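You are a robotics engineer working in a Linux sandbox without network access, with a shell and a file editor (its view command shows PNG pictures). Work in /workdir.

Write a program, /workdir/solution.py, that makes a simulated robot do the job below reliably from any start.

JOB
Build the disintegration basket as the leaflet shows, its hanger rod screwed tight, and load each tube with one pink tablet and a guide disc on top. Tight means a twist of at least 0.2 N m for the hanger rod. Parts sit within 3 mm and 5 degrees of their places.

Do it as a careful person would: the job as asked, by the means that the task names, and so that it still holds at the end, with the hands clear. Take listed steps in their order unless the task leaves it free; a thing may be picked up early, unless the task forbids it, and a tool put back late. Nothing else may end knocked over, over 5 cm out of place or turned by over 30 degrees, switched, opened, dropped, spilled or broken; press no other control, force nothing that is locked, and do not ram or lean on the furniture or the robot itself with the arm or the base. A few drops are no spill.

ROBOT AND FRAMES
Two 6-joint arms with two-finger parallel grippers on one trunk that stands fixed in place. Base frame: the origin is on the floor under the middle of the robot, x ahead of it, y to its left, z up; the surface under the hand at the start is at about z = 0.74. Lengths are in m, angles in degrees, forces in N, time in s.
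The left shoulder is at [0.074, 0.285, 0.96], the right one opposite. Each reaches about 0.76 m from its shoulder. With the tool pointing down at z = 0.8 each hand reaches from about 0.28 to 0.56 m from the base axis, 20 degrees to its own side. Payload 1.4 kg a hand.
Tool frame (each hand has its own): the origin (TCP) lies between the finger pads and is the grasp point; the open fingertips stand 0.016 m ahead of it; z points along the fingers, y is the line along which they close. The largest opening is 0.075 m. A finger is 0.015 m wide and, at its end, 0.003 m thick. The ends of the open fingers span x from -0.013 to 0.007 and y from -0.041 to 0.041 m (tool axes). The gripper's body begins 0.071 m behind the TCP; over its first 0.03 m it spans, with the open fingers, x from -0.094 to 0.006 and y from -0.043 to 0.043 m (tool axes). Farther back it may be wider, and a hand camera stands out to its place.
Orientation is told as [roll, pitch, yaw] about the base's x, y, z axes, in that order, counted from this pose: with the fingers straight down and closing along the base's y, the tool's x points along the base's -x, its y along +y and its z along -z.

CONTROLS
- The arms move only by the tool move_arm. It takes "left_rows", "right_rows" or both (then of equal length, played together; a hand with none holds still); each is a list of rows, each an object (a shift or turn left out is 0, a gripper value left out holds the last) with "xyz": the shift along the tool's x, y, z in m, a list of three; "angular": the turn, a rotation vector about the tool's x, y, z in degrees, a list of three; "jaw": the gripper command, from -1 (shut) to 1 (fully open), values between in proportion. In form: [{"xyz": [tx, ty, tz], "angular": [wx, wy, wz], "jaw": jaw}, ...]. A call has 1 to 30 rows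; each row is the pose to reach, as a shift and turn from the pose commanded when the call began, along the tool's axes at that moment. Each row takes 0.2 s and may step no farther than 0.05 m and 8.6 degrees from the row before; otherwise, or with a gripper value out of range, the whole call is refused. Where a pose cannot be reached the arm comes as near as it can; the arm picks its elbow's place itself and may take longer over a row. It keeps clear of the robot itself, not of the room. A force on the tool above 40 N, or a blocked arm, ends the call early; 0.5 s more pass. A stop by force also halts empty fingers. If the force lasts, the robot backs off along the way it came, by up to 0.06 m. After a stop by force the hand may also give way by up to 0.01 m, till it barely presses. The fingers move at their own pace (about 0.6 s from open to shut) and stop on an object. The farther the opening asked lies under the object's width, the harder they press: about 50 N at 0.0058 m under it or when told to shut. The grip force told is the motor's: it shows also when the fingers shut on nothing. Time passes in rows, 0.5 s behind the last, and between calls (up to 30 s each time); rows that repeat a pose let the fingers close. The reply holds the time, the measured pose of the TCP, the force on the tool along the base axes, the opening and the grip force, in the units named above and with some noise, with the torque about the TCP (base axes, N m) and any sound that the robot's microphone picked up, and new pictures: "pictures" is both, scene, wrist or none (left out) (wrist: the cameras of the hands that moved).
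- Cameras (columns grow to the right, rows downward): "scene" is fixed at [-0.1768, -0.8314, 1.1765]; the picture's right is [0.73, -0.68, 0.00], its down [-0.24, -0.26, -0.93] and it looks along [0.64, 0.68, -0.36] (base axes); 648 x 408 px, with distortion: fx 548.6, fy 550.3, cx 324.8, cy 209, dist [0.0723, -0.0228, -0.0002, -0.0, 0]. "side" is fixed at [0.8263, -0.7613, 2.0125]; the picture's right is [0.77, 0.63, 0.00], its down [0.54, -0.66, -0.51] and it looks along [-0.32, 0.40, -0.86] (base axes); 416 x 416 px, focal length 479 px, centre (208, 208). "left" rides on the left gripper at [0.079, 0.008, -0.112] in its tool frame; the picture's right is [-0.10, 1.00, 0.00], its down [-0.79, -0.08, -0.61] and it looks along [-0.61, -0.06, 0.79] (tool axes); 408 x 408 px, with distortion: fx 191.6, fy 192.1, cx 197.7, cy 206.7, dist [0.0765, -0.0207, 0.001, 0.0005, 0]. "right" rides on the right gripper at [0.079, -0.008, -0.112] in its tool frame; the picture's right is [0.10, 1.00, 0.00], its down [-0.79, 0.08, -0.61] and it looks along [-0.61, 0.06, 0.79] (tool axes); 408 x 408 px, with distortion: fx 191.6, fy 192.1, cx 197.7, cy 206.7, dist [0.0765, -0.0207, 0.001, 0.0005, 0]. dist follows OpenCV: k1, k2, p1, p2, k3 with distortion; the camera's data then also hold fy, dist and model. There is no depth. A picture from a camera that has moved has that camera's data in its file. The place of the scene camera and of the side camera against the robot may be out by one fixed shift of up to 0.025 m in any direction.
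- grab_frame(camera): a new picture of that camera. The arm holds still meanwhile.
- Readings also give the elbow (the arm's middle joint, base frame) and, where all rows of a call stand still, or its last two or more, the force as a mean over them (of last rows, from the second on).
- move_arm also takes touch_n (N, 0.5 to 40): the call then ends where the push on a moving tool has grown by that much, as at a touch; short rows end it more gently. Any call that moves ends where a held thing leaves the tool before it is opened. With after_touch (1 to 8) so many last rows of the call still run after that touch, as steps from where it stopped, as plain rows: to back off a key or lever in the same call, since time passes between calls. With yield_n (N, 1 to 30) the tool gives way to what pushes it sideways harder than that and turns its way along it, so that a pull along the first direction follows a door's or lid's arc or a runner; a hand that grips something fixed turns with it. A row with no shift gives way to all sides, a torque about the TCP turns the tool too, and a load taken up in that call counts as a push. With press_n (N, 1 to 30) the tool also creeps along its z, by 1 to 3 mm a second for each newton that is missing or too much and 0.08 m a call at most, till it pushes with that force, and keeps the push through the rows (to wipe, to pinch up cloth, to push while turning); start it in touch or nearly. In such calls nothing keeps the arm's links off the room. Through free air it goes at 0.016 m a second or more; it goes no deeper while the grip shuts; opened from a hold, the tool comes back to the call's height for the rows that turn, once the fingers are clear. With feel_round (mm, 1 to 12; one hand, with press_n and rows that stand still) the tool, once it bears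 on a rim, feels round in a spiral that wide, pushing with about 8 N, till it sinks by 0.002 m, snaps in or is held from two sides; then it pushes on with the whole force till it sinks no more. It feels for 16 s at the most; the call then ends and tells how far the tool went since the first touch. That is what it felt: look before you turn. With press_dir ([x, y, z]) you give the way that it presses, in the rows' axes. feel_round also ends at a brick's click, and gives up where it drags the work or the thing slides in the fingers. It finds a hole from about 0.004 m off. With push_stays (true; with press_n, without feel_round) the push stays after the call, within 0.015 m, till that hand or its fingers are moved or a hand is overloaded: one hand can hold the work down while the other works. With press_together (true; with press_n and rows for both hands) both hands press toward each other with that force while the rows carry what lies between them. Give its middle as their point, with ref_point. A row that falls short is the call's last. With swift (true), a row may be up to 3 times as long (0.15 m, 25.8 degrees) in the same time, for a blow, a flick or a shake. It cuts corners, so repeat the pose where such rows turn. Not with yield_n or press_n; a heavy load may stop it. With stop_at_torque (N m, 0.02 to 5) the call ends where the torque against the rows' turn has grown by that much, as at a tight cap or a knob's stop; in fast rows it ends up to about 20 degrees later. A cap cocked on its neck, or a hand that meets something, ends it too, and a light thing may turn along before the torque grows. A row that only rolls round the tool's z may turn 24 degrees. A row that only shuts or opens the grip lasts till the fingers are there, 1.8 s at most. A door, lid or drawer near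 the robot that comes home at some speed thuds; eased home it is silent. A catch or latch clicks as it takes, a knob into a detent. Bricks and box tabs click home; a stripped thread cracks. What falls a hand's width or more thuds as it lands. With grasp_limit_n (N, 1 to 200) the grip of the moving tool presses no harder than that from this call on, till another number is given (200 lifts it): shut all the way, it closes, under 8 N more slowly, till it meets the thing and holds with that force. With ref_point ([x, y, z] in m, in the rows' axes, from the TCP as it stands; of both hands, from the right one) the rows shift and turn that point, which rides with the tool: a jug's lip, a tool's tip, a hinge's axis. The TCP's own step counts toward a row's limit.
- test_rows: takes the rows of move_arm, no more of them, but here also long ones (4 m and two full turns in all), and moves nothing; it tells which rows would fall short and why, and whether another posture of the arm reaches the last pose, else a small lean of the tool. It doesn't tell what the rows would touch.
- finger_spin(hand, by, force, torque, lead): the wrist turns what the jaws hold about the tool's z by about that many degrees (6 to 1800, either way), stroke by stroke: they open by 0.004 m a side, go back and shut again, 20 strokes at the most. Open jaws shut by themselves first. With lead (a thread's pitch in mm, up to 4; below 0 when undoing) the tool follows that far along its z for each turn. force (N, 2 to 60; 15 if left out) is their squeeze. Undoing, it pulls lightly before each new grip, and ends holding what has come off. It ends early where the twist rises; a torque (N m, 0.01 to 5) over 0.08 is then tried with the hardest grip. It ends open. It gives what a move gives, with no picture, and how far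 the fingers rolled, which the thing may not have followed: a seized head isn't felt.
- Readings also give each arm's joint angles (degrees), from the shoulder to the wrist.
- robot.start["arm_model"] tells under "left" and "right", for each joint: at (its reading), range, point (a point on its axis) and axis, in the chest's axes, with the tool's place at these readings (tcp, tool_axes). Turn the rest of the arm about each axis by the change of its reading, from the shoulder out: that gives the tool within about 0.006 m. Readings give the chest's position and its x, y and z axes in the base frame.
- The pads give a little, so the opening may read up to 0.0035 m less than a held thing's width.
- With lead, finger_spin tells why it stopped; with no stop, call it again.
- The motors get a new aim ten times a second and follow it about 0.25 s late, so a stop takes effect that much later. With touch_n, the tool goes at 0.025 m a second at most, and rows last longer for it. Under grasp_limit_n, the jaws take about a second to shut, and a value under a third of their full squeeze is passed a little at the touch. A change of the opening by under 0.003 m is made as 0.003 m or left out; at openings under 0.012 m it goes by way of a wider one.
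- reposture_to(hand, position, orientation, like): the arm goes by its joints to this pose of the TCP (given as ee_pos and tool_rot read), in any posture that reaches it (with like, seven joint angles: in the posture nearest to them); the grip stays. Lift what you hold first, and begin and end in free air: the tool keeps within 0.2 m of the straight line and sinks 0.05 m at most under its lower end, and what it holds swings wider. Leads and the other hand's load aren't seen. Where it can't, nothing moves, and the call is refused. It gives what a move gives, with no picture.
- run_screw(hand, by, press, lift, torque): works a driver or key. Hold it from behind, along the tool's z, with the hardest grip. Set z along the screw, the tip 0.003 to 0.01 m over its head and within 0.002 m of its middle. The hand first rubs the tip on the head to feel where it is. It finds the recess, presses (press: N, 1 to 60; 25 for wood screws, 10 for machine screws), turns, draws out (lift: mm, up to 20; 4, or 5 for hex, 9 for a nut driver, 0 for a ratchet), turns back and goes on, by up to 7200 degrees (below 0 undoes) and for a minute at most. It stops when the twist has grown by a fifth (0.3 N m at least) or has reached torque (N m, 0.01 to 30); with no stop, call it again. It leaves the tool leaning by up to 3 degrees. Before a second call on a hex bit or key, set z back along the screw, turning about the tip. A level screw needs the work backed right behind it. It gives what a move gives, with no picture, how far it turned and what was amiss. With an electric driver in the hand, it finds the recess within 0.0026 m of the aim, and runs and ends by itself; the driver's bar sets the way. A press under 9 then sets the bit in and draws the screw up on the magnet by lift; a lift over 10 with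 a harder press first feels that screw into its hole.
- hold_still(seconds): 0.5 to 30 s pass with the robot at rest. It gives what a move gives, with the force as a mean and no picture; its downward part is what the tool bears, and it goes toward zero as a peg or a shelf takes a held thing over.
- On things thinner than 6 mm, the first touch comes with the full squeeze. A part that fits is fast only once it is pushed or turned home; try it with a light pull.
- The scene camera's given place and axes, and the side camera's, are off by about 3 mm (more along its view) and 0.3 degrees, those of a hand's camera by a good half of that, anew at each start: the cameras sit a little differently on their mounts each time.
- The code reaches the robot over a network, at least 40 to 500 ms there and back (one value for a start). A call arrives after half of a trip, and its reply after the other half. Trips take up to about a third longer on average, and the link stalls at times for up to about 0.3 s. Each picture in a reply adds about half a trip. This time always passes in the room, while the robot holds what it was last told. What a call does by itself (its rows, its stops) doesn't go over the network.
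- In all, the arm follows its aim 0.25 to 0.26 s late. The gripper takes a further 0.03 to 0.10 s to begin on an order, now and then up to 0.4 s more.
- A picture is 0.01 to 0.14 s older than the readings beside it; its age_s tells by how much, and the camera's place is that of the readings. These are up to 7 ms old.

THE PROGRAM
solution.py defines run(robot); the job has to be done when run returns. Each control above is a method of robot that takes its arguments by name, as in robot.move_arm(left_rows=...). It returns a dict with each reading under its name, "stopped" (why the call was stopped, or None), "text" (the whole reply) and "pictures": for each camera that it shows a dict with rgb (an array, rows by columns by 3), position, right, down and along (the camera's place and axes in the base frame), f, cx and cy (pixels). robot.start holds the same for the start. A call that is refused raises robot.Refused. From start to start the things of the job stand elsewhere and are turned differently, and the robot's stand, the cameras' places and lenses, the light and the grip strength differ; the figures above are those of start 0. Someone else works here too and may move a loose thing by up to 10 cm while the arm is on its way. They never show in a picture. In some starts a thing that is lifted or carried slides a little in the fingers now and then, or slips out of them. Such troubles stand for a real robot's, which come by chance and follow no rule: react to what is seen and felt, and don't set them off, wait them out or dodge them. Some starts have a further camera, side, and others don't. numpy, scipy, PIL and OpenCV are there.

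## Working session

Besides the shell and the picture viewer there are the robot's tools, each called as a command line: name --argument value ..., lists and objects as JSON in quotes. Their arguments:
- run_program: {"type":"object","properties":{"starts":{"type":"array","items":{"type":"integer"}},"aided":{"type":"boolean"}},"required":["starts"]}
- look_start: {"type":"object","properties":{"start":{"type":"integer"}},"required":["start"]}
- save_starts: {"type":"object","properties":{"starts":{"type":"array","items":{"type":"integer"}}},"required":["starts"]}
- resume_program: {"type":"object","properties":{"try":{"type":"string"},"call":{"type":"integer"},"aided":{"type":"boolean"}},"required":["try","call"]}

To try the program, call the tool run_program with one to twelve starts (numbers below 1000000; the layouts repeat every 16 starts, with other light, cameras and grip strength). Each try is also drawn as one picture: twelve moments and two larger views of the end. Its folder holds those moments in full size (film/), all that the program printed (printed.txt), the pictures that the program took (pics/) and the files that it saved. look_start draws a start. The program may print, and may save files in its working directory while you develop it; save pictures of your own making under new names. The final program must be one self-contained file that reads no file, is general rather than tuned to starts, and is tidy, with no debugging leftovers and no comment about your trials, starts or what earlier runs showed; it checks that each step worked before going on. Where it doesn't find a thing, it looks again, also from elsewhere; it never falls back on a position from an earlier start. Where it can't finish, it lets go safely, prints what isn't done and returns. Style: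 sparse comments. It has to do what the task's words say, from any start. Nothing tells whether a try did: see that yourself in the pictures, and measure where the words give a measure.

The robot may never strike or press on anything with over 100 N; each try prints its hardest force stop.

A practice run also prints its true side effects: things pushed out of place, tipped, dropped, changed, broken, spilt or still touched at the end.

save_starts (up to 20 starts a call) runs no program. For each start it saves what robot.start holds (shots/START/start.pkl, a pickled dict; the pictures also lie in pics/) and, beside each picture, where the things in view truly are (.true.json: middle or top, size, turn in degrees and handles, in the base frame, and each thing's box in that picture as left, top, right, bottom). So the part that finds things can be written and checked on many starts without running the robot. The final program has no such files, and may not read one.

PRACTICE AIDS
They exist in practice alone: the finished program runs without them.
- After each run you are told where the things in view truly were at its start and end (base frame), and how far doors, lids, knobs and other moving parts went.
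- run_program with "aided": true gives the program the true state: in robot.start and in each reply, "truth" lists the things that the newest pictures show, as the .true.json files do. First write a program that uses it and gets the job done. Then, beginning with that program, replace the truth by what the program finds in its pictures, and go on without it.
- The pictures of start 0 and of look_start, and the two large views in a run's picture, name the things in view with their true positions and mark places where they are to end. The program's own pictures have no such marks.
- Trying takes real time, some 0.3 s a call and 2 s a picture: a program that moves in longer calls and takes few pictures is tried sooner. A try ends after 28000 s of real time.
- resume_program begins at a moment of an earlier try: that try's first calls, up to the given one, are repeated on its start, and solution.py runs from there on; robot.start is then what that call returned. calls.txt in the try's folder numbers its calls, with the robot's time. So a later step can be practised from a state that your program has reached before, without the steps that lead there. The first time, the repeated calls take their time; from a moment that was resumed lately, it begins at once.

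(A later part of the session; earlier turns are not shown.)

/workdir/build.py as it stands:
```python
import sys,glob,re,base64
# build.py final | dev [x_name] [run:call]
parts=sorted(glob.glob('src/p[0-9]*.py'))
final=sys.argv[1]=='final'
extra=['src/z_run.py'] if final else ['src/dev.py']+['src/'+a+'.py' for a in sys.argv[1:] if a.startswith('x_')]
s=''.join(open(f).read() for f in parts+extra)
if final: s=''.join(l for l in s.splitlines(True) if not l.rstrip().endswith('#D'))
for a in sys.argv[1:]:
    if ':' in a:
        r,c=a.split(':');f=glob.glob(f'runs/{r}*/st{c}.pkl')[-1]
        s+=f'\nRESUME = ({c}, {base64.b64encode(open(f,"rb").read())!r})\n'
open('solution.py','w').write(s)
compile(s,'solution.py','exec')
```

```bash
cd /workdir && cat src/p8_hand.py src/dev.py src/z_run.py; cat sub.py off.py; python build.py dev && echo built
```

```text
# ---------------------------------------------------------------- taking and setting down

GAPE, RAKE_GAP = 10 * MM, 10 * MM
PECKS = [radius * MM * np.array([np.cos(2.4 * k), np.sin(2.4 * k), 0]) for k, radius in enumerate([0, 0, *np.linspace(1, 3, 14)])]


def turned_like(pose, model):
    """The pose, spun about its own z to lie as near as it can to the model."""
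    return pose @ rot(Z, bearing((inv(pose) @ model)[:3, 0]))


class Hands(Workplace):
    def is_hidden(self, thing, place, view):
        return thing.kind in (TABLET, DISC) and sight_room(self.solids(thing), place, view.eye - place) < 0.3 * thing.kind.width

    def sight(self, thing, view):
        """Measures a resting thing anew. The size of a small thing tells its distance badly, so it is taken
        to lie on its line of sight, as near as can be to where it was."""
        kind = thing.kind
        if self.is_hidden(thing, thing.place, view):
            print('  sight hidden')  #D
            return
        spin = 4 if kind is LID or not is_upright(thing.pose) else 0.01
        fit = Fit([view], kind.shape, thing.pose, slack_about(inv(thing.pose) @ at(thing.place), slack(3, 1.5, 0.3, spin)), (6, 4, 3, 2, 1.5))
        ray, moved = unit(fit.place - view.eye), fit.place - thing.place
        across = max(1.3 * MM, norm(np.cross(ray, moved)))
        weights = ray / np.array([across, across, 1.2 * MM]) ** 2
        back = (weights @ moved) / (weights @ ray) * (kind is not LID)
        print('  sight', kind.name, round(fit.quality, 2), fit.count, (moved - back * ray) * 1e3, round(back * 1e3, 1))  #D
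        if fit.quality > (0.2 if kind is ROD else 0.3):
            thing.pose = at(-back * ray) @ fit.pose
        elif self.failures_of(kind, thing.place) % 2:
            self.loose.remove(thing)
            raise Setback(f'the {kind.name} is not where it was')

    def pick(self, thing, leg):
        arm, kind = leg.arm, thing.kind
        deeper = (kind is DISC) * min(max(self.failures_of(kind, thing.place) - 1, 0), 2) * MM
        grasp = inv(thing.pose) @ shift(z=-deeper) @ leg.pick
        self.robot.tag = 'hover'  #D
        self.sight(thing, self.go(arm, arm.solve(shift(z=kind.lift) @ leg.pick), kind.width + GAPE, look=True))
        arm.descend(thing.pose @ grasp, (0.024, 0.014, 0.007))
        self.robot.tag = 'at'  #D
        self.sight(thing, arm.look())
        tool = thing.pose @ grasp
        arm.settle(shift(z=0.007) @ tool, MM, 3)
        arm.descend(tool, (0.004, 0.002))
        if kind is TABLET:
            arm.sink(tool, np.arange(0, 7, 2) * MM, 3.5 * MM)
        else:
            arm.creep(tool)
        if kind is DISC:
            arm.settle(tool, MM, 4, 0.7 * MM)
        print('  tips', (carry(arm.tool, FINGER)[:, 2].min() - thing.place[2] - kind.bottom) * 1e3, arm.miss(tool)[:3] * 1e3)  #D
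        arm.look()  #D
        arm.jaws(kind.shut, 6, grasp_limit_n=kind.squeeze)
        print('  width', arm.opening, arm.reply[arm.side + '_finger_force'])  #D
        hold = inv(arm.tool) @ thing.pose
        if not self.grips(arm, kind):
            arm.jaws(kind.width + GAPE)
            arm.rise(kind.lift)
            raise Setback(f'the {kind.name} was missed')
        self.loose.remove(thing)
        arm.held, arm.hold = thing, shift(y=-hold[1, 3]) @ hold
        arm.descend(tool, [h for h in (0.008, 0.016, 0.028, 0.04) if kind is ROD])
        arm.rise(kind.lift - (arm.tool - tool)[2, 3])

    def awkwardness(self, kind, pose, solids):
        """The cost of the best grip on a thing."""
        goal = Goal(kind, pose, solids, kind.lift, GAPE)
        return min((goal.table(arm)[0] + kind.grip_costs).min() for arm in self.arms)

    def plan_drag(self, thing, solids):
        """The arm, the pose of its shut fingers and the move that best bring a thing to where it can be gripped.
        A flat thing is drawn by its top, a lying tube is raked from behind."""
        kind, random = thing.kind, np.random.default_rng(len(self.failures))
        if is_upright(thing.pose):
            ways = [(way, [0, 0, kind.top]) for way in circle((0, 0, 0), 1, 16, 0)[0] if kind not in (TUBE, ROD)]
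        else:
            along = unit(thing.pose[:3, 2] * [1, 1, 0])
            ways = [(way, [0, 0, 4 * MM] - (behind + RAKE_GAP + 3 * MM) * way) for line, behind in ((along, TUBE_LEN / 2), (np.cross(along, [0, 0, 1]), TUBE_R))
                    for way in (line, -line)]
        yaw, lean, roll = random.uniform([-np.pi, 0, -np.pi], [np.pi, 60 * DEG, np.pi], (12000, 3)).T
        turns = facing(yaw, lean) @ rot(Z, roll)
        tips = carry(turns, hand_balls(0)[hand_balls(0)[:, 2] > 14 * MM, :3])
        turns = at(-tips[np.arange(len(tips)), tips[..., 2].argmin(1)]) @ turns
        options = []
        for (way, touch), arm in itertools.product(ways, self.arms):
            tools = at(thing.place + touch) @ turns
            tools = tools[arm.reaches(tools)][:500]
            costs = np.zeros(len(tools))
            for length in np.arange(0, 0.091, 0.015):
                pose, raised = at(length * way) @ thing.pose, at(length * way + [0, 0, 1.5 * MM])
                if length and (clearance(solids + BODY, raised @ thing.pose[None], kind.balls)[0] < MM or not self.on_bench(pose[:3, 3])):
                    break
                costs = np.maximum(costs, Goal(kind, pose, solids, 0.03, -kind.width).judge(arm, raised @ tools))
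                if not np.isfinite(costs).any():
                    break
                if length > 0.02:
                    options.append((costs.min() + 40 * length, arm, tools[costs.argmin()], length * way))
        best = (np.inf,)
        for cost, arm, tool, move in sorted(options, key=lambda option: option[0]):
            if cost + 3 < best[0]:
                farther = norm((thing.place + move - arm.root[:3, 3])[:2]) - norm((thing.place - arm.root[:3, 3])[:2])
                cost += min(self.awkwardness(kind, at(move) @ thing.pose, solids), 40 + 200 * farther)
                best = min(best, (cost, arm, tool, move), key=lambda option: option[0])
        print('DRAG', kind.name, thing.place * 1e3, len(options), best[0], best[1:] and (best[1].side, best[3] * 1e3, best[1].solve(best[2]) / DEG, round(np.arccos(-best[2][2, 2]) / DEG)))  #D
        return best[1:]

    def drag(self, thing, arm, tool, move):
        before, length = thing.place, norm(move) + RAKE_GAP * (not is_upright(thing.pose))
        self.robot.tag = 'drag'  #D
        self.sight(thing, self.go(arm, arm.solve(shift(z=0.03) @ tool), 0, look=True))
        tool = at((thing.place - before) * [1, 1, 0]) @ tool
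        arm.descend(tool, (0.02, 0.014, 0.01))
        arm.settle(shift(z=0.009) @ tool, MM, 3)
        arm.sink(shift(z=0.009) @ tool, np.arange(2, 14 if is_upright(thing.pose) else 10, 2) * MM, 2.5 * MM)
        print('  down', arm.miss(tool)[:3] * 1e3); arm.look()  #D
        press, high = (arm.pressing(3 * MM), arm.miss(tool)[2]) if is_upright(thing.pose) else (np.eye(4), 0)
        arm.push(*[at(way * unit(move)) @ shift(z=high * max(1 - way / 0.015, 0)) @ press @ tool for way in np.arange(0, length + MM, 0.003)])
        print('  dragged', arm.miss(at(move) @ tool)[:3] * 1e3); arm.look()  #D
        thing.pose = at(move) @ thing.pose
        arm.rise(0.03)

    @staticmethod
    def grips(arm, kind):
        return max(kind.width - 4.5 * MM, kind.shut + 1.5 * MM) < arm.opening < kind.width + 2 * MM

    def see_load(self, arm, view):
        """Measures how the thing lies in the fingers, where it may have slid up or down, or turned."""
        kind, guess = arm.held.kind, view.tool @ arm.hold
        if not self.grips(arm, kind):
            raise Setback(f'the {kind.name} slipped out')
        if self.is_hidden(arm.held, guess[:3, 3], view):
            return
        pinch = view.tool @ shift(z=0.01)
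        level = at(pinch[:3, 3]) @ rot(Z, bearing(pinch[:3, 1]) - np.pi / 2)
        room = slack_about(inv(guess) @ level, [kind.depth_slack, 0.3 * MM, 1.2 * MM, 0.7 * DEG, 3 * DEG, 0.7 * DEG])
        if kind is DISC:
            pose, clearness = match_bores(view, guess, room)
            pose, seen = turned_like(pose, guess), clearness > 0.06
        else:
            fit = Fit([view], kind.shape, guess, room)
            if kind is not TABLET:
                slides = [level @ shift(z=rise * MM) @ rot(Y, turn * DEG) @ inv(level) @ guess
                          for rise in range(-24, 7, 3) for turn in (-7, 0, 7)]
                slid = max((Fit([view], kind.shape, slide, room) for slide in slides), key=lambda fit: fit.count)
                slid = Fit([view], kind.shape, slid.pose, room)
                print('  slid', fit.count, slid.count, (slid.pose - guess)[:3, 3] * 1e3, untwist(inv(view.tool) @ slid.pose @ inv(arm.hold))[3:] / DEG)  #D
                fit = slid if slid.count > 1.25 * fit.count + 5 else fit
            pose, seen = fit.pose, fit.count > 12
            clearness = fit.count, fit.quality  #D
        hold = inv(view.tool) @ pose
        print('  load', np.round(clearness, 2), (pose - guess)[:3, 3] * 1e3, untwist(hold @ inv(arm.hold))[3:] / DEG)  #D
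        if seen:
            arm.hold = hold

    def let_go(self, arm, gape, rise=0.035):
        thing = arm.held
        thing.pose = arm.tool @ arm.hold
        arm.jaws(thing.kind.width + gape, 4)
        arm.held = None
        arm.take_lead()
        arm.rise(rise)
        return thing

    def bring(self, leg):
        """Carries the held thing to high over its seat. Returns its pose in the seat, spun as the grip has it."""
        arm, end = leg.arm, leg.end
        pose = min(end.pose @ end.kind.turns, key=lambda turn: norm(untwist(inv(turn) @ leg.place @ arm.hold)[3:]))
        if end.kind is not LID:
            pose = turned_like(pose, leg.place @ arm.hold)
        self.robot.tag = 'gate'  #D
        self.go(arm, arm.solve(shift(z=end.rise) @ pose @ inv(arm.hold), 0), look=True)
        return pose

    def line_up(self, leg, pose, see_seat, over, within=0.8 * MM):
        """Looks and corrects until the held thing hangs so far over its seat. Returns the tool pose that puts it home."""
        arm = leg.arm
        for _ in range(5):
            view = arm.look()
            self.robot.tag = 'low'  #D
            self.see_load(arm, view)
            tool = see_seat(view) @ pose @ inv(arm.hold)
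            turned = norm(untwist(inv(leg.place) @ tool)[3:5]) > 5 * DEG
            if turned and leg.end.judge(arm, (pose @ inv(arm.hold))[None])[0] == np.inf:
                raise Setback(f'the {arm.held.kind.name} has turned in the fingers')
            miss = arm.miss(over @ tool)
            if norm(miss[:2]) < within and abs(miss[2]) < 2.5 * MM:
                break
            if miss[2] > 6 * MM:
                arm.descend(over @ tool, [h for h in (0.05, 0.02, 0.009, 0.004, 0) if h < miss[2] - 0.002])
            arm.settle(over @ tool, 0.75 * within)
        return tool

    def enter(self, leg, see_seat, entry, depth):
        """Lowers the held thing into a seat whose mouth it meets at this height over its place. Where it lands on the rim,
        which also tells how far it is from the camera, it is tried a little to one side. Returns the tool pose that puts it home."""
        arm, pose = leg.arm, self.bring(leg)
        for aside in PECKS:
            tool = self.line_up(leg, pose, see_seat, at(aside) @ shift(z=entry + 3.5 * MM))
            mouth, home = at(aside) @ shift(z=entry) @ tool, tool @ arm.hold
            level = arm.foot(mouth)[2]
            arm.sink(mouth, np.arange(MM, depth + 4 * MM, 2 * MM), 5 * MM)
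            print('  enter', aside * 1e3, arm.miss(mouth)[:3] * 1e3)  #D
            self.robot.tag = 'rim'  #D
            view = arm.look()
            self.see_load(arm, view)
            sunk = level - arm.foot(arm.tool)[2]
            print('  sunk', round(sunk * 1e3, 1))  #D
            if sunk > 0.6 * depth:
                return home @ inv(arm.hold)
            ray = view.eye - arm.foot(arm.tool)
            arm.hold = inv(arm.tool) @ at(ray / ray[2] * (sunk - np.clip(sunk, -MM, 1.3 * MM))) @ arm.tool @ arm.hold
            arm.creep(shift(z=14 * MM) @ mouth, shift(z=3.5 * MM) @ mouth)
        raise Setback(f'the {arm.held.kind.name} does not go in')


# ================================================================ development only
import pickle as _pickle, time as _time, traceback as _tb, io as _io, base64 as _b64, sys as _sys
np.set_printoptions(precision=2, suppress=True, linewidth=200)
_print = print
RESUME = None


class Halt(Exception):
    pass


def print(*a, **k):
    if 'file' in k: return _print(*a, **k)
    with open('dbg.txt', 'a') as f: _print(*a, file=f, **k)


class _P(_pickle.Pickler):
    def persistent_id(s, o):
        if isinstance(o, Logged): return 'robot'
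        if isinstance(o, dict) and 'stopped' in o and 'text' in o: return 'reply'
        if isinstance(o, (type, Kind)):
            return next((n for n, v in globals().items() if v is o and n != 'SimpleNamespace'), None)


def undump(data, robot):
    u = _pickle.Unpickler(_io.BytesIO(data))
    u.persistent_load = lambda n: robot if n == 'robot' else robot.start if n == 'reply' else globals()[n]
    return u.load()


class Logged:
    def __init__(s, robot, first=0):
        s._r = robot; s.start = robot.start; s.Refused = robot.Refused; s.log = [('start', {}, robot.start)]; s.tag = ''; s.first = first

    def __getattr__(s, name):
        def call(**kw):
            rep = getattr(s._r, name)(**kw)
            s.log.append((name, dict(kw, tag=s.tag), dict(rep)))
            return rep
        return call

    @property
    def n(s): return s.first + len(s.log) - 1

    setbacks = 0

    def setback(s):
        s.setbacks += 1
        if s.setbacks > 7: raise Halt

    def dump(s, job):
        with open(f'st{s.n}.pkl', 'wb') as f: _P(f).dump(job)
        print('DUMP', s.n)

    def save(s, **extra):
        _pickle.dump(dict(log=s.log, first=s.first, **extra), open('log.pkl', 'wb'))


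def main(job):
    job.work()
    job.finish()
    _print('undone', job.undone())


def run(robot):
    robot = Logged(robot, RESUME[0] if RESUME else 0)
    job = undump(_b64.b64decode(RESUME[1]), robot) if RESUME else Job(robot)
    try:
        main(job)
    except Halt:
        pass
    except Exception:
        _tb.print_exc(file=_sys.stdout)
    robot.dump(job)
    robot.save()


def run(robot):
    job = Job(robot)
    try:
        job.work()
    except (Setback, robot.Refused) as setback:
        print('Stopped:', setback)
    job.finish()
    print('Not done: ' + '; '.join(job.undone()) if job.undone() else 'The basket is built and loaded.')
def sub(f,a,b):
    f=f if '/' in f else __import__('glob').glob(f'/workdir/src/{f}*.py')[0]
    s=open(f).read();assert s.count(a)>=1,(f,a);open(f,'w').write(s.replace(a,b))
def between(f,a,b,new):
    f=f if '/' in f else __import__('glob').glob(f'/workdir/src/{f}*.py')[0]
    s=open(f).read();i=s.index(a);j=s.index(b,i) if b else len(s);open(f,'w').write(s[:i]+new+s[j:])
import glob,sys,os,json
exec(''.join(open(f).read() for f in sorted(glob.glob('/workdir/src/p[0-9]*.py'))+['/workdir/src/dev.py']));print=_print
def load(run):
    d=_pickle.load(open(glob.glob(f'/workdir/runs/{run}/log.pkl')[-1],'rb'));L=d['log']
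    class R: start=L[0][2]
    arms=[Arm(R,s) for s in('left','right')];V=[]
    for i,(name,kw,rep) in enumerate(L):
        for a in arms:
            if a.side+'_width' in rep: a.take(rep)
            if i and a.side in (rep.get('pictures') or {}):
                v=View(a,rep['pictures'][a.side]);v.tag=kw.get('tag');v.i=i;v.rep=rep;V.append(v)
    return arms,V,d
def truth(d):
    T={}
    for name,kw,rep in d['log']:
        for t in rep.get('truth',[]): T[(t['name'],tuple(np.round(t['centre'],2)))]=t
    return list(T.values())
def save(f,im): cv2.imwrite(f,np.clip(im,0,255).astype(np.uint8)[...,::-1] if im.ndim==3 else np.clip(im,0,255).astype(np.uint8))
def tile(ims,cols):
    ims=list(ims)+[ims[0]*0]*(-len(ims)%cols)
    return np.vstack([np.hstack(ims[k:k+cols]) for k in range(0,len(ims),cols)])
def calibrated(run):
    arms,V,d=load(run);C=Calibration(arms)
    for v in V:
        f=spot_base(v)
        if f:C.add(v,f)
    C.solve()
    for v in V:v.update()
    return arms,V,d,C
def lay(k):
    """calibrated survey of layout k; truth in my frame"""
    run=f'00[67]_start{k+16}';arms,V,d=load(run);c=_pickle.load(open('/workdir/v/cal16.pkl','rb'))[k];C=Calibration(arms);C.x=c['x']
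    for arm,*e in zip(arms,*C.errors(C.x)): arm.root,arm.offset,arm.mount=e
    for v in V:v.update()
    g=inv(_pickle.load(open('/workdir/v/gauge.pkl','rb'))[run])
    T=[dict(t,p=carry(g,np.array([t['centre']]))[0]) for t in c['truth']]
    return arms,V,C,T
_lay=lay
def lay(k):
    arms,V,C,T=_lay(k)
    balance_colours(V,C.base)
    return arms,V,C,T
def state(run,call=None):
    fs=glob.glob(f'/workdir/runs/{run}*/st*.pkl');f=max(fs,key=lambda f:int(f.split('/st')[-1][:-4])) if call is None else [f for f in fs if f.endswith(f'/st{call}.pkl')][-1]
    class R: start={}
    return undump(open(f,'rb').read(),R)
def replay(run):
    """job at the end, and the views of the run with its calibration"""
    job=state(run);d=_pickle.load(open(glob.glob(f'/workdir/runs/{run}*/log.pkl')[-1],'rb'));V=[]
    for i,(name,kw,rep) in enumerate(d['log']):
        for a in job.arms:
            if a.side+'_width' in rep: a.take(rep)
            rows=kw.get(a.side+'_rows')
            if rows and kw.get('pictures'): a.slack=0.
            if i and a.side in (rep.get('pictures') or {}):
                v=View(a,rep['pictures'][a.side]);v.tag=kw.get('tag');v.i=i+d.get('first',0);v.rep=rep;V.append(v)
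    return job,V,d
def crop(v,p,size=(96,96),S=5,gain=1.3,fits=()):
    u=v.pixel(np.array(p)[None])[0].round();w,h=size
    im=cv2.resize(cv2.getRectSubPix(v.rgb,size,(float(u[0])+.5,float(u[1])+.5)),None,fx=S,fy=S,interpolation=cv2.INTER_CUBIC)*gain
    for (shape,T),c in zip(fits,[(255,0,0),(255,255,0),(0,255,0),(255,0,255)]):
        for pts in shape(carry(inv(T),v.eye[None])[0]).values():
            for q in (v.pixel(carry(T,pts[0]))-u+[w/2-1,h/2-1]+.5)*S: cv2.circle(im,tuple(q.round().astype(int).tolist()),1,c,-1)
    cv2.putText(im,f'{getattr(v,"i","")} {getattr(v,"tag","")}',(3,14),0,.5,(255,255,0),1)
    return im
def surveyed(run):
    """job with the first stock-taking's views"""
    job,V,d=replay(run)
    n=min(int(f.split('/st')[-1][:-4]) for f in glob.glob(f'/workdir/runs/{run}*/st*.pkl'))
    return state(run,n),[v for v in V if v.i<=n],d
def lazy(run):
    """job, log and a generator of views"""
    job=state(run);d=_pickle.load(open(glob.glob(f'/workdir/runs/{run}*/log.pkl')[-1],'rb'))
    def gen(lo=0,hi=1e9,tags=None):
        for i,(name,kw,rep) in enumerate(d['log']):
            for a in job.arms:
                if a.side+'_width' in rep: a.take(rep)
                if kw.get(a.side+'_rows') and kw.get('pictures'): a.slack=0.
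                c=i+d.get('first',0)
                if i and a.side in (rep.get('pictures') or {}) and lo<=c<=hi and (tags is None or kw.get('tag') in tags):
                    v=View(a,rep['pictures'][a.side]);v.tag=kw.get('tag');v.i=c;v.rep=rep;yield v
    return job,gen,d
built
```

run_program --starts '[58,85,43]' --aided true

```text
start 58: the program ran to its end; ended at 1974 s after 994 calls; force stops 0; side effects: none; picture: runs/036_start58/film.png
truly, at the start (base frame, m): basket tube middle [0.501, 0.215, 0.787], turned 9.0 degrees; pink test tablet middle [0.24, -0.292, 0.743], turned -34.0 degrees; guide disc middle [0.357, -0.151, 0.759], turned -84.0 degrees; basket tube middle [0.502, 0.365, 0.779], turned 149.0 degrees; pink test tablet middle [0.315, -0.142, 0.749], turned 140.0 degrees; guide disc middle [0.362, -0.197, 0.759], turned -84.0 degrees; basket tube middle [0.313, 0.371, 0.779], turned 2.0 degrees; pink test tablet middle [0.48, -0.266, 0.743], turned -11.0 degrees; guide disc middle [0.366, -0.243, 0.759], turned -84.0 degrees; basket tube middle [0.25, -0.022, 0.779], turned -115.0 degrees; pink test tablet middle [0.387, -0.098, 0.743], turned 169.0 degrees; guide disc middle [0.371, -0.288, 0.759], turned -84.0 degrees; basket tube middle [0.324, -0.009, 0.779], turned 10.0 degrees; pink test tablet middle [0.454, -0.389, 0.743], turned 43.0 degrees; guide disc middle [0.376, -0.334, 0.759], turned -84.0 degrees; basket tube middle [0.301, 0.076, 0.779], turned 173.0 degrees
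truly, at the end (base frame, m): basket tube middle [0.423, 0.006, 0.799], turned -28.0 degrees; pink test tablet middle [0.423, 0.004, 0.763], turned 35.0 degrees; guide disc middle [0.423, -0.025, 0.771], turned -77.0 degrees; basket tube middle [0.423, -0.025, 0.799], turned 109.0 degrees; guide disc middle [0.423, 0.006, 0.771], turned -57.0 degrees; basket tube middle [0.45, 0.021, 0.799], turned -68.0 degrees; pink test tablet middle [0.425, -0.026, 0.763], turned 19.0 degrees; guide disc middle [0.476, -0.025, 0.776], turned -131.0 degrees; basket tube middle [0.45, -0.041, 0.799], turned -166.0 degrees; guide disc middle [0.449, -0.041, 0.771], turned -15.0 degrees; basket tube middle [0.477, 0.006, 0.799], turned 20.0 degrees; pink test tablet middle [0.478, 0.005, 0.763], turned 82.0 degrees; guide disc middle [0.477, 0.006, 0.771], turned -44.0 degrees; basket tube middle [0.476, -0.025, 0.799], turned 143.0 degrees; pink test tablet middle [0.451, 0.022, 0.763], turned -13.0 degrees; guide disc middle [0.45, 0.021, 0.771], turned -1.0 degrees
undone []

start 85: the program ran to its end; ended at 3903 s after 1602 calls; force stops 0; side effects: none; picture: runs/036_start85/film.png
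truly, at the start (base frame, m): basket tube middle [0.432, 0.055, 0.779], turned 114.0 degrees; pink test tablet middle [0.371, -0.474, 0.743], turned 2.0 degrees; guide disc middle [0.553, -0.216, 0.759], turned -94.0 degrees; basket tube middle [0.708, 0.024, 0.753], turned -176.0 degrees; pink test tablet middle [0.474, -0.058, 0.746], turned -90.0 degrees; guide disc middle [0.55, -0.262, 0.759], turned -94.0 degrees; basket tube middle [0.664, -0.142, 0.779], turned 58.0 degrees; pink test tablet middle [0.714, -0.255, 0.743], turned 175.0 degrees; guide disc middle [0.547, -0.308, 0.759], turned -94.0 degrees; basket tube middle [0.738, 0.158, 0.753], turned -53.0 degrees; pink test tablet middle [0.371, -0.235, 0.743], turned 53.0 degrees; guide disc middle [0.544, -0.354, 0.759], turned -94.0 degrees; basket tube middle [0.577, 0.341, 0.779], turned -168.0 degrees; pink test tablet middle [0.406, -0.365, 0.743], turned -32.0 degrees; guide disc middle [0.54, -0.4, 0.759], turned -94.0 degrees; basket tube middle [0.373, -0.09, 0.779], turned 16.0 degrees
truly, at the end (base frame, m): basket tube middle [0.576, -0.044, 0.799], turned 134.0 degrees; pink test tablet middle [0.521, -0.042, 0.763], turned 93.0 degrees; guide disc middle [0.549, -0.029, 0.771], turned -136.0 degrees; basket tube middle [0.55, -0.09, 0.799], turned -135.0 degrees; guide disc middle [0.577, -0.075, 0.776], turned -127.0 degrees; basket tube middle [0.523, -0.044, 0.799], turned 77.0 degrees; pink test tablet middle [0.577, -0.074, 0.763], turned -144.0 degrees; guide disc middle [0.523, -0.075, 0.771], turned -70.0 degrees; basket tube middle [0.55, -0.029, 0.799], turned 127.0 degrees; guide disc middle [0.549, -0.091, 0.771], turned -6.0 degrees; basket tube middle [0.523, -0.075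, 0.799], turned 135.0 degrees; pink test tablet middle [0.554, -0.089, 0.763], turned 4.0 degrees; guide disc middle [0.523, -0.044, 0.771], turned -109.0 degrees; basket tube middle [0.576, -0.075, 0.799], turned 4.0 degrees; pink test tablet middle [0.578, -0.041, 0.763], turned 95.0 degrees; guide disc middle [0.576, -0.045, 0.771], turned -45.0 degrees
undone []

start 43: the program ran to its end; ended at 1778 s after 886 calls; force stops 0; side effects: none; picture: runs/036_start43/film.png
truly, at the start (base frame, m): basket tube middle [0.617, 0.264, 0.779], turned -51.0 degrees; pink test tablet middle [0.47, -0.287, 0.743], turned -146.0 degrees; guide disc middle [0.38, -0.237, 0.759], turned -83.0 degrees; basket tube middle [0.617, 0.018, 0.779], turned 155.0 degrees; pink test tablet middle [0.64, -0.048, 0.743], turned 170.0 degrees; guide disc middle [0.386, -0.283, 0.759], turned -83.0 degrees; basket tube middle [0.334, -0.024, 0.779], turned 90.0 degrees; pink test tablet middle [0.479, -0.401, 0.743], turned 19.0 degrees; guide disc middle [0.391, -0.329, 0.759], turned -83.0 degrees; basket tube middle [0.404, 0.044, 0.779], turned -82.0 degrees; pink test tablet middle [0.393, -0.095, 0.743], turned 155.0 degrees; guide disc middle [0.396, -0.375, 0.759], turned -83.0 degrees; basket tube middle [0.535, 0.05, 0.779], turned -64.0 degrees; pink test tablet middle [0.451, -0.146, 0.743], turned -105.0 degrees; guide disc middle [0.401, -0.42, 0.759], turned -83.0 degrees; basket tube middle [0.47, 0.04, 0.779], turned -76.0 degrees
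truly, at the end (base frame, m): basket tube middle [0.474, -0.045, 0.799], turned -41.0 degrees; pink test tablet middle [0.525, -0.075, 0.763], turned -167.0 degrees; guide disc middle [0.527, -0.045, 0.771], turned -83.0 degrees; basket tube middle [0.473, -0.076, 0.799], turned 123.0 degrees; guide disc middle [0.473, -0.076, 0.771], turned -51.0 degrees; basket tube middle [0.526, -0.076, 0.799], turned 78.0 degrees; pink test tablet middle [0.5, -0.029, 0.763], turned 107.0 degrees; guide disc middle [0.473, -0.045, 0.771], turned -112.0 degrees; basket tube middle [0.527, -0.045, 0.799], turned -44.0 degrees; guide disc middle [0.5, -0.092, 0.771], turned 13.0 degrees; basket tube middle [0.499, -0.092, 0.799], turned -76.0 degrees; pink test tablet middle [0.501, -0.091, 0.763], turned -105.0 degrees; guide disc middle [0.526, -0.076, 0.771], turned -84.0 degrees; basket tube middle [0.5, -0.029, 0.799], turned -78.0 degrees; guide disc middle [0.5, -0.029, 0.777], turned -2.0 degrees; top plate middle [0.5, -0.06, 0.845], turned -91.0 degrees
undone []
```

```bash
cd /workdir && for r in 036_start58 036_start85 036_start43; do echo == $r; grep -E "^(DISC|SETBACK|FETCH|DRAG)|touch|stir|DOWN|hole|wipe" runs/$r/dbg.txt | sed 's/ \+/ /g' | awk '/^DISC/{on=1} on' | cut -c1-150; done
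```

```text
== 036_start58
DISC 2 [ 358.85 -151.51 758.87] ('right', 5.9, True, 20, 20) call 720
 touch [ 0.95 -0.14 -0.58]
 stir1 [-0.56 -0.42 -3.11]
 stir2 [-0.13 -0.53 -4.69]
 DOWN 0.03 0.34 [ 0.09 0.92 95.74] [('e disc', 0.771), ('tablet', 0.763)]
DISC 1 [ 363.62 -197.24 758.78] ('left', 6.5, True, 30, 30) call 759
 touch [-0.9 0.87 -3.18]
 stir1 [-0.42 0.47 -5.4 ]
 stir2 [-0.35 0.43 -5.81]
 DOWN 0.02 0.0 [ 0.46 -1.6 98.49] [('tablet', 0.763), ('e disc', 0.839)]
 hole 0.03 0.15 7 [ 0.18 0.46 -2.22] [(0.839, 13)]
 wipe [ 7.67 -6.09 -0.57] [ 0.74 -0.67 -0. ]
 DOWN 0.03 0.35 [ 1.26 0.68 102.01] [('tablet', 0.763), ('e disc', 0.771)]
DISC 3 [ 373.03 -288.64 758.78] ('right', 6.6, True, 20, 20) call 802
 touch [ 0.39 0.61 -0.95]
 stir1 [-0.95 -0.96 -3.09]
 stir2 [ 0.14 -0.22 -3.43]
 DOWN 0.04 0.25 [ -1.79 -0.35 162.32] [('tablet', 0.763), ('e disc', 0.771)]
DISC 0 [ 368.44 -242.95 758.77] ('left', 8.9, True, 35, 35) call 837
SETBACK the disc was missed call 859
DISC 5 [ 377.37 -334.46 758.83] ('right', 9.4, True, 20, 20) call 876
 touch [-0.31 -0.79 -0.65]
 stir1 [-0.96 -1.13 -2.49]
 stir2 [-0.22 -0.24 -2.99]
 DOWN 0.01 0.01 [ -1.68 0.54 107.85] [('tablet', 0.763), ('e disc', 0.839)]
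 hole 0.031 0.09 14 [-0.4 -0.31 -2.01] [(0.839, 14)]
 wipe [5.53 2.76 0.36] [ 0.99 -0.17 -0. ]
 DOWN 0.02 0.41 [ -1.26 -0.15 110.77] [('tablet', 0.763), ('e disc', 0.771)]
DISC 0 [ 382.44 -380.13 758.77] ('right', 10.0, True, 20, 20) call 915
 touch [0.96 0.25 1.07]
 stir1 [-0.16 -0.35 -2.58]
 stir2 [ 0.23 -0.1 -2.95]
 DOWN 0.02 0.01 [-0.81 0.08 97.88] []
 hole 0.034 0.09 13 [-0.6 -0.27 -1.88] []
 wipe [-1.76 -5.87 -5.4 ] [ 0.14 -0.99 -0. ]
 DOWN -0.02 0.29 [ 2.25 -0.74 147.37] []
DISC 4 [ 373.78 -253.48 758.92] ('right', 10.2, True, 20, 20) call 954
 touch [ 0.21 -0.11 -0.96]
 stir1 [-0.2 -0.04 -2.09]
 stir2 [-0.16 0.1 -2.55]
 DOWN -0.0 0.01 [-0.59 -0.36 96.6 ] [('e disc', 0.839), ('tablet', 0.763)]
 hole 0.036 0.13 16 [-0.53 -0.13 -2.4 ] [(0.839, 16)]
 wipe [ 6.67 -5.24 -3.07] [ 0.86 -0.52 -0. ]
 DOWN 0.01 0.02 [ -2.01 -1.14 155.19] [('e disc', 0.776), ('tablet', 0.763)]
 hole 0.121 0.06 45 [ 0.97 -0.49 -0.34] [(0.776, 44)]
== 036_start85
DISC 2 [ 546.03 -308.95 758.93] ('right', 6.2, True, 30, 30) call 917
 touch [-0.27 0.4 -0.52]
 stir1 [ 0.21 0.3 -1.57]
 stir2 [ 0.12 0.26 -1.85]
 touch [-0.03 0.67 0.11]
 stir1 [-0.72 0.35 -0.75]
 stir1 [-1.01 0.2 -1.08]
 stir2 [-1.04 0.19 -1.3 ]
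 touch [ 0.4 -0.22 -0.37]
 stir1 [ 0.28 -0.21 -3.62]
 stir2 [ 0.9 0.24 -3.92]
 DOWN 0.04 0.56 [-1.18 1.17 93.79] [('e disc', 0.771), ('tablet', 0.763)]
DISC 1 [ 539.62 -401.07 759. ] ('right', 7.9, True, 30, 30) call 971
 touch [0.55 0.27 1.03]
 stir1 [-0.89 -0.36 -0.61]
 stir1 [-0.81 -0.58 -1.03]
 stir2 [-1.25 -0.14 -1.35]
 touch [1.66 0.61 1.06]
 stir1 [2.54 0.54 1.06]
 stir1 [ 0.63 -0.66 0.99]
 stir1 [ 0.44 -1.05 0.92]
 stir2 [ 1.74 -0.37 0.73]
 touch [-0.22 0.54 -2.37]
 stir1 [-0.74 1.17 -2.9 ]
 stir2 [-0.5 0.75 -2.69]
 DOWN -0.01 0.37 [ 1.03 1.96 173.54] [('tablet', 0.763), ('e disc', 0.771)]
DISC 3 [ 542.99 -355.1 758.89] ('right', 8.9, True, 30, 30) call 1042
 touch [ 0.16 0.42 -0.05]
 stir1 [-0.59 0.58 -0.07]
 stir1 [-0.79 0.52 -0.07]
 stir1 [-0.18 0.75 -0.08]
 stir2 [ 1.96 1.51 -0.6 ]
 touch [0.62 0.01 0.85]
 stir1 [0.8 0.04 0.87]
 stir1 [ 0.41 -0.47 0.33]
 stir1 [ 0.08 -0.79 -0.04]
 stir2 [ 0.39 -0.89 -0.52]
 touch [1.2 0.09 0.08]
 stir1 [ 0.24 -0.77 -3.18]
 stir2 [ 0.63 -0.7 -3.64]
 DOWN 0.06 0.35 [ -1.55 -0.43 177.24] [('e disc', 0.771), ('tablet', 0.763)]
DISC 5 [ 536.39 -447.12 758.95] ('right', 11.2, True, 30, 30) call 1110
 touch [1.18 1.14 1.66]
 stir1 [0.89 1.04 1.35]
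 stir1 [0.12 1.09 1.37]
 stir1 [-1.83 -0.12 -1.02]
 stir2 [-2.19 -0.3 -1.6 ]
 DOWN 0.05 0.55 [ -1.97 1.4 110.53] []
DISC 0 [ 552.58 -217.22 758.79] ('left', 16.0, True, 55, 55) call 1162
 touch [-0.75 -0.1 -1.11]
 stir1 [-1.16 -0.73 -1.39]
 stir2 [-1.13 -1.29 -1.78]
 touch [-0.29 -0.57 -0.55]
 stir1 [ 1.88 -2.02 -0.66]
 stir1 [-1.83 -1.15 -0.9 ]
 stir1 [-1.46 -0.13 -1.29]
 stir2 [-1.29 -0.28 -2.09]
 DOWN 0.04 0.01 [ 3.01 -0.69 164.01] [('e disc', 0.839), ('tablet', 0.763)]
 hole 0.042 0.44 25 [-0.02 -0. -1.94] [(0.839, 25)]
 wipe [ 9.58 -8.09 0.14] [ 0.73 -0.68 -0. ]
 DOWN 0.03 0.76 [ 1.69 1.24 101.26] [('e disc', 0.771), ('tablet', 0.763)]
DISC 4 [ 549.05 -263.02 758.79] ('right', 16.0, True, 40, 40) call 1216
SETBACK the disc was missed call 1232
DISC 4 [ 602.12 -297.97 744.96] ('right', 16.8, True, 40, 40) call 1248
 touch [1.27 0.25 3.67]
 stir1 [ 2.2 -1.27 0.99]
 stir1 [ 0.48 -1.2 0.59]
 stir1 [ 0.23 -0.94 0.86]
 stir2 [ 0.61 -1.27 0.56]
 touch [ 0.86 -0.08 0.75]
 stir1 [ 0.48 -0.16 1.1 ]
 stir1 [ 0.54 -0.18 1.19]
 stir1 [-0.09 -0.41 0.37]
 stir2 [2.15 0.32 0.35]
 touch [ 1.88 -0.77 0.64]
 stir1 [ 1.98 -0.88 0.54]
 stir1 [ 1.85 -1.04 0.57]
 stir1 [ 1.75 -1.43 0.58]
 stir2 [ 2.02 -2.09 0.44]
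 touch [0.74 0. 0.91]
 stir1 [1.17 0.19 0.88]
 stir1 [ 0.93 -0.12 0.82]
 stir1 [-0.41 -0.6 0.56]
 stir2 [1. 0.03 0.76]
 touch [2.57 0.68 1.25]
 stir1 [1.67 0.15 0.4 ]
 stir1 [ 1.52 -0.16 0.62]
 stir1 [ 1.79 -0.49 0.66]
 stir2 [ 2.16 -1. 0.52]
 touch [1.07 0.34 0.74]
 stir1 [1.34 0.24 0.52]
 stir1 [ 0.35 -0.12 0.34]
 stir1 [-0.13 -0.5 0.45]
 stir2 [ 0.2 -0.79 0.02]
 touch [0.81 0.06 0.62]
 stir1 [ 1.06 -0.09 0.51]
 stir1 [ 0.43 -0.55 0.44]
 stir1 [-0.23 -1.09 0.41]
 stir2 [ 1.66 -0.23 0.54]
 touch [ 1.33 -0.54 0.9 ]
 stir1 [ 1.51 -0.94 0.48]
 stir1 [ 1.6 -1.08 0.53]
 stir1 [ 1.59 -1.48 0.54]
 stir2 [ 1.62 -1.77 0.58]
SETBACK the disc does not go in call 1416
 DOWN 0.51 0.02 [ 3.48 -0.75 169.74] [('tablet', 0.763)]
DISC 4 [ 369.15 -179.38 744.85] ('right', 16.0, True, 40, 40) call 1445
 touch [1.01 0.52 1. ]
 stir1 [ 1.12 -1.29 -0.66]
 stir1 [ 0.45 -0.65 -0.97]
 stir2 [ 0.86 -0.94 -1.15]
 touch [ 0.92 0.43 -0.41]
 stir1 [-0.69 -0.53 -0.65]
 stir1 [ 1.7 0.09 -0.85]
 stir1 [-0.06 0.09 -0.84]
 stir2 [ 0.23 0.07 -0.92]
 touch [ 0.23 -0.9 -0.15]
 stir1 [ 1.38 -1.02 -0.97]
 stir2 [ 1.61 -1.07 -1.28]
 touch [ 0.93 1.06 -0.22]
 stir1 [ 1.36 0.86 -1.05]
 stir2 [ 2.57 1.56 -1.1 ]
 touch [ 1. -1.29 2. ]
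 stir1 [ 2.12 -1.01 -0.43]
 stir1 [ 2.2 -1.49 -0.45]
 stir1 [ 2.16 -1.93 0.08]
 stir2 [ 2.22 -1.93 0.07]
 touch [-1.57 2.87 2.93]
 stir1 [-0.66 1.88 -1.38]
 stir2 [-0.23 1.76 -1.66]
 touch [ 0.44 -0.18 -0.8 ]
 stir1 [0.84 0.19 1.74]
 stir1 [ 0.16 -0.56 0.56]
 stir1 [-0.46 -0.7 0.95]
 stir2 [ 1.48 -0.01 -0.23]
 touch [ 0.02 -0.45 1.35]
 stir1 [ 1.7 -0.72 -1.12]
 stir2 [ 1.94 -0.81 -0.97]
 DOWN 0.06 0.01 [ -0.11 2.1 100.2 ] [('e disc', 0.776), ('tablet', 0.763)]
 hole 0.141 0.09 42 [-0.9 2.91 -1.66] [(0.776, 90)]
== 036_start43
DISC 2 [ 385.75 -288.8 758.96] ('right', 5.9, True, 20, 20) call 624
 touch [0.99 0.66 1.28]
 stir1 [-0.38 0.26 -2.04]
 stir2 [ 0.06 -0.2 -2.75]
 DOWN 0.03 0.02 [-1.28 1.63 90.55] [('e disc', 0.839), ('tablet', 0.763)]
 hole 0.033 0.16 22 [-0.02 -0.06 -1.78] [(0.839, 22)]
 wipe [-6.47 10.4 -2.18] [-0.52 0.85 -0. ]
 DOWN 0.03 0.44 [ 2.1 2.72 112.43] [('e disc', 0.771), ('tablet', 0.763)]
DISC 1 [ 390.24 -334.76 758.99] ('right', 6.8, True, 20, 20) call 681
 touch [ 1.01 0.86 -0.42]
 stir1 [-0.89 -0.39 -2.79]
 stir2 [-0.83 -0.19 -3.61]
 DOWN 0.03 0.5 [ 1.39 1.58 114.02] [('tablet', 0.763), ('e disc', 0.771)]
DISC 3 [ 394.34 -380.51 758.96] ('right', 6.8, True, 20, 20) call 709
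 touch [0.59 0.16 0.41]
 stir1 [-0.56 -0.8 -3.09]
 stir2 [-0.12 -0.46 -4.13]
 DOWN 0.03 0.01 [ 0.64 1.96 109.37] [('e disc', 0.839), ('tablet', 0.763)]
 hole 0.034 0.27 16 [-0.18 -0.25 -2.14] [(0.839, 15)]
 wipe [6.93 8.27 2.06] [ 0.3 0.95 -0. ]
 DOWN 0.03 0.01 [ 0.58 2.58 92.55] [('e disc', 0.839), ('tablet', 0.763)]
 hole 0.038 0.26 13 [-0.03 -0.5 -2.18] [(0.839, 14)]
 wipe [ 5.75 10.72 1.04] [ 0.41 0.91 -0. ]
 DOWN 0.03 0.57 [ 1.17 2.41 98.69] [('e disc', 0.771), ('tablet', 0.763)]
DISC 5 [ 381.18 -242.93 758.77] ('right', 9.4, True, 20, 20) call 759
 touch [ 1.16 0.03 -0.2 ]
 stir1 [-0.43 -0.92 -1.88]
 stir2 [-0.7 -1.08 -3.38]
 DOWN 0.03 0.55 [ 0.39 1.42 125.32] [('e disc', 0.771)]
DISC 4 [ 399.33 -426.59 758.8 ] ('right', 10.1, True, 20, 20) call 817
 touch [ 0.44 -0.35 0.43]
 stir1 [ 0.64 -0.52 0.21]
 stir1 [ 0.48 -0.35 0.5 ]
 stir1 [-0.65 -0.89 -1.56]
 stir2 [ 0.15 -0.58 -4.17]
 DOWN 0.04 0.59 [ 2.74 1.65 97.46] [('tablet', 0.763), ('e disc', 0.771)]
DISC 0 [ 404.26 -472.75 758.96] ('right', 10.3, True, 20, 20) call 846
 touch [ 1.01 -0.15 -0.06]
 stir1 [-0.32 -0.1 -0.99]
 stir2 [ 0.38 0.29 -2.73]
 DOWN 0.04 0.19 [ -0.56 1.54 107.23] [('tablet', 0.763)]
 hole 0.13 0.07 43 [ 0.38 0.49 -0.55] []
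```

```bash
cd /workdir && cat t36.py t54.py
```

```text
import sys
exec(open('off.py').read())
# t36 run from to name: truth per call, compact
d=_pickle.load(open(glob.glob(f'/workdir/runs/{sys.argv[1]}*/log.pkl')[-1],'rb'));last=None
for i,(n,kw,rep) in enumerate(d['log']):
    c=i+d['first']
    if not int(sys.argv[2])<=c<=int(sys.argv[3]): continue
    s=' '.join(f"{t['name'].split()[-1]}({t['centre'][0]*1e3:.0f},{t['centre'][1]*1e3:.0f},{t['centre'][2]*1e3:.0f};{t.get('tilt')})" for t in rep.get('truth',[]) if any(k in t['name'] for k in sys.argv[4:]))
    side='left' if 'left_rows' in kw else 'right'
    if s!=last: print(c,kw.get('tag'),np.array(rep.get(side+'_ee_pos',[0]))*1e3,s);last=s
import sys
exec(open('off.py').read())
# t54 run from to kind: truth of the thing nearest the TCP
d=_pickle.load(open(glob.glob(f'/workdir/runs/{sys.argv[1]}*/log.pkl')[-1],'rb'));last=None
for i,(n,kw,rep) in enumerate(d['log']):
    c=i+d['first']
    if not int(sys.argv[2])<=c<=int(sys.argv[3]) or n!='move_arm': continue
    side='left' if 'left_rows' in kw else 'right';p=np.array(rep[side+'_ee_pos'])
    s=''
    for k in sys.argv[4:]:
        T=[t for t in rep.get('truth',[]) if k in t['name']]
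        if T:
            t=min(T,key=lambda t:norm(t['centre']-p));s+=f" {k}({t['centre'][0]*1e3:.0f},{t['centre'][1]*1e3:.0f},{t['centre'][2]*1e3:.0f};{t.get('tilt')})"
    print(c,kw.get('tag'),(p*1e3).round(1),np.round(rep[side+'_wrist_force']),round(rep[side+'_width']*1e3,1),s,(rep.get('stopped') or '')[:60])
```

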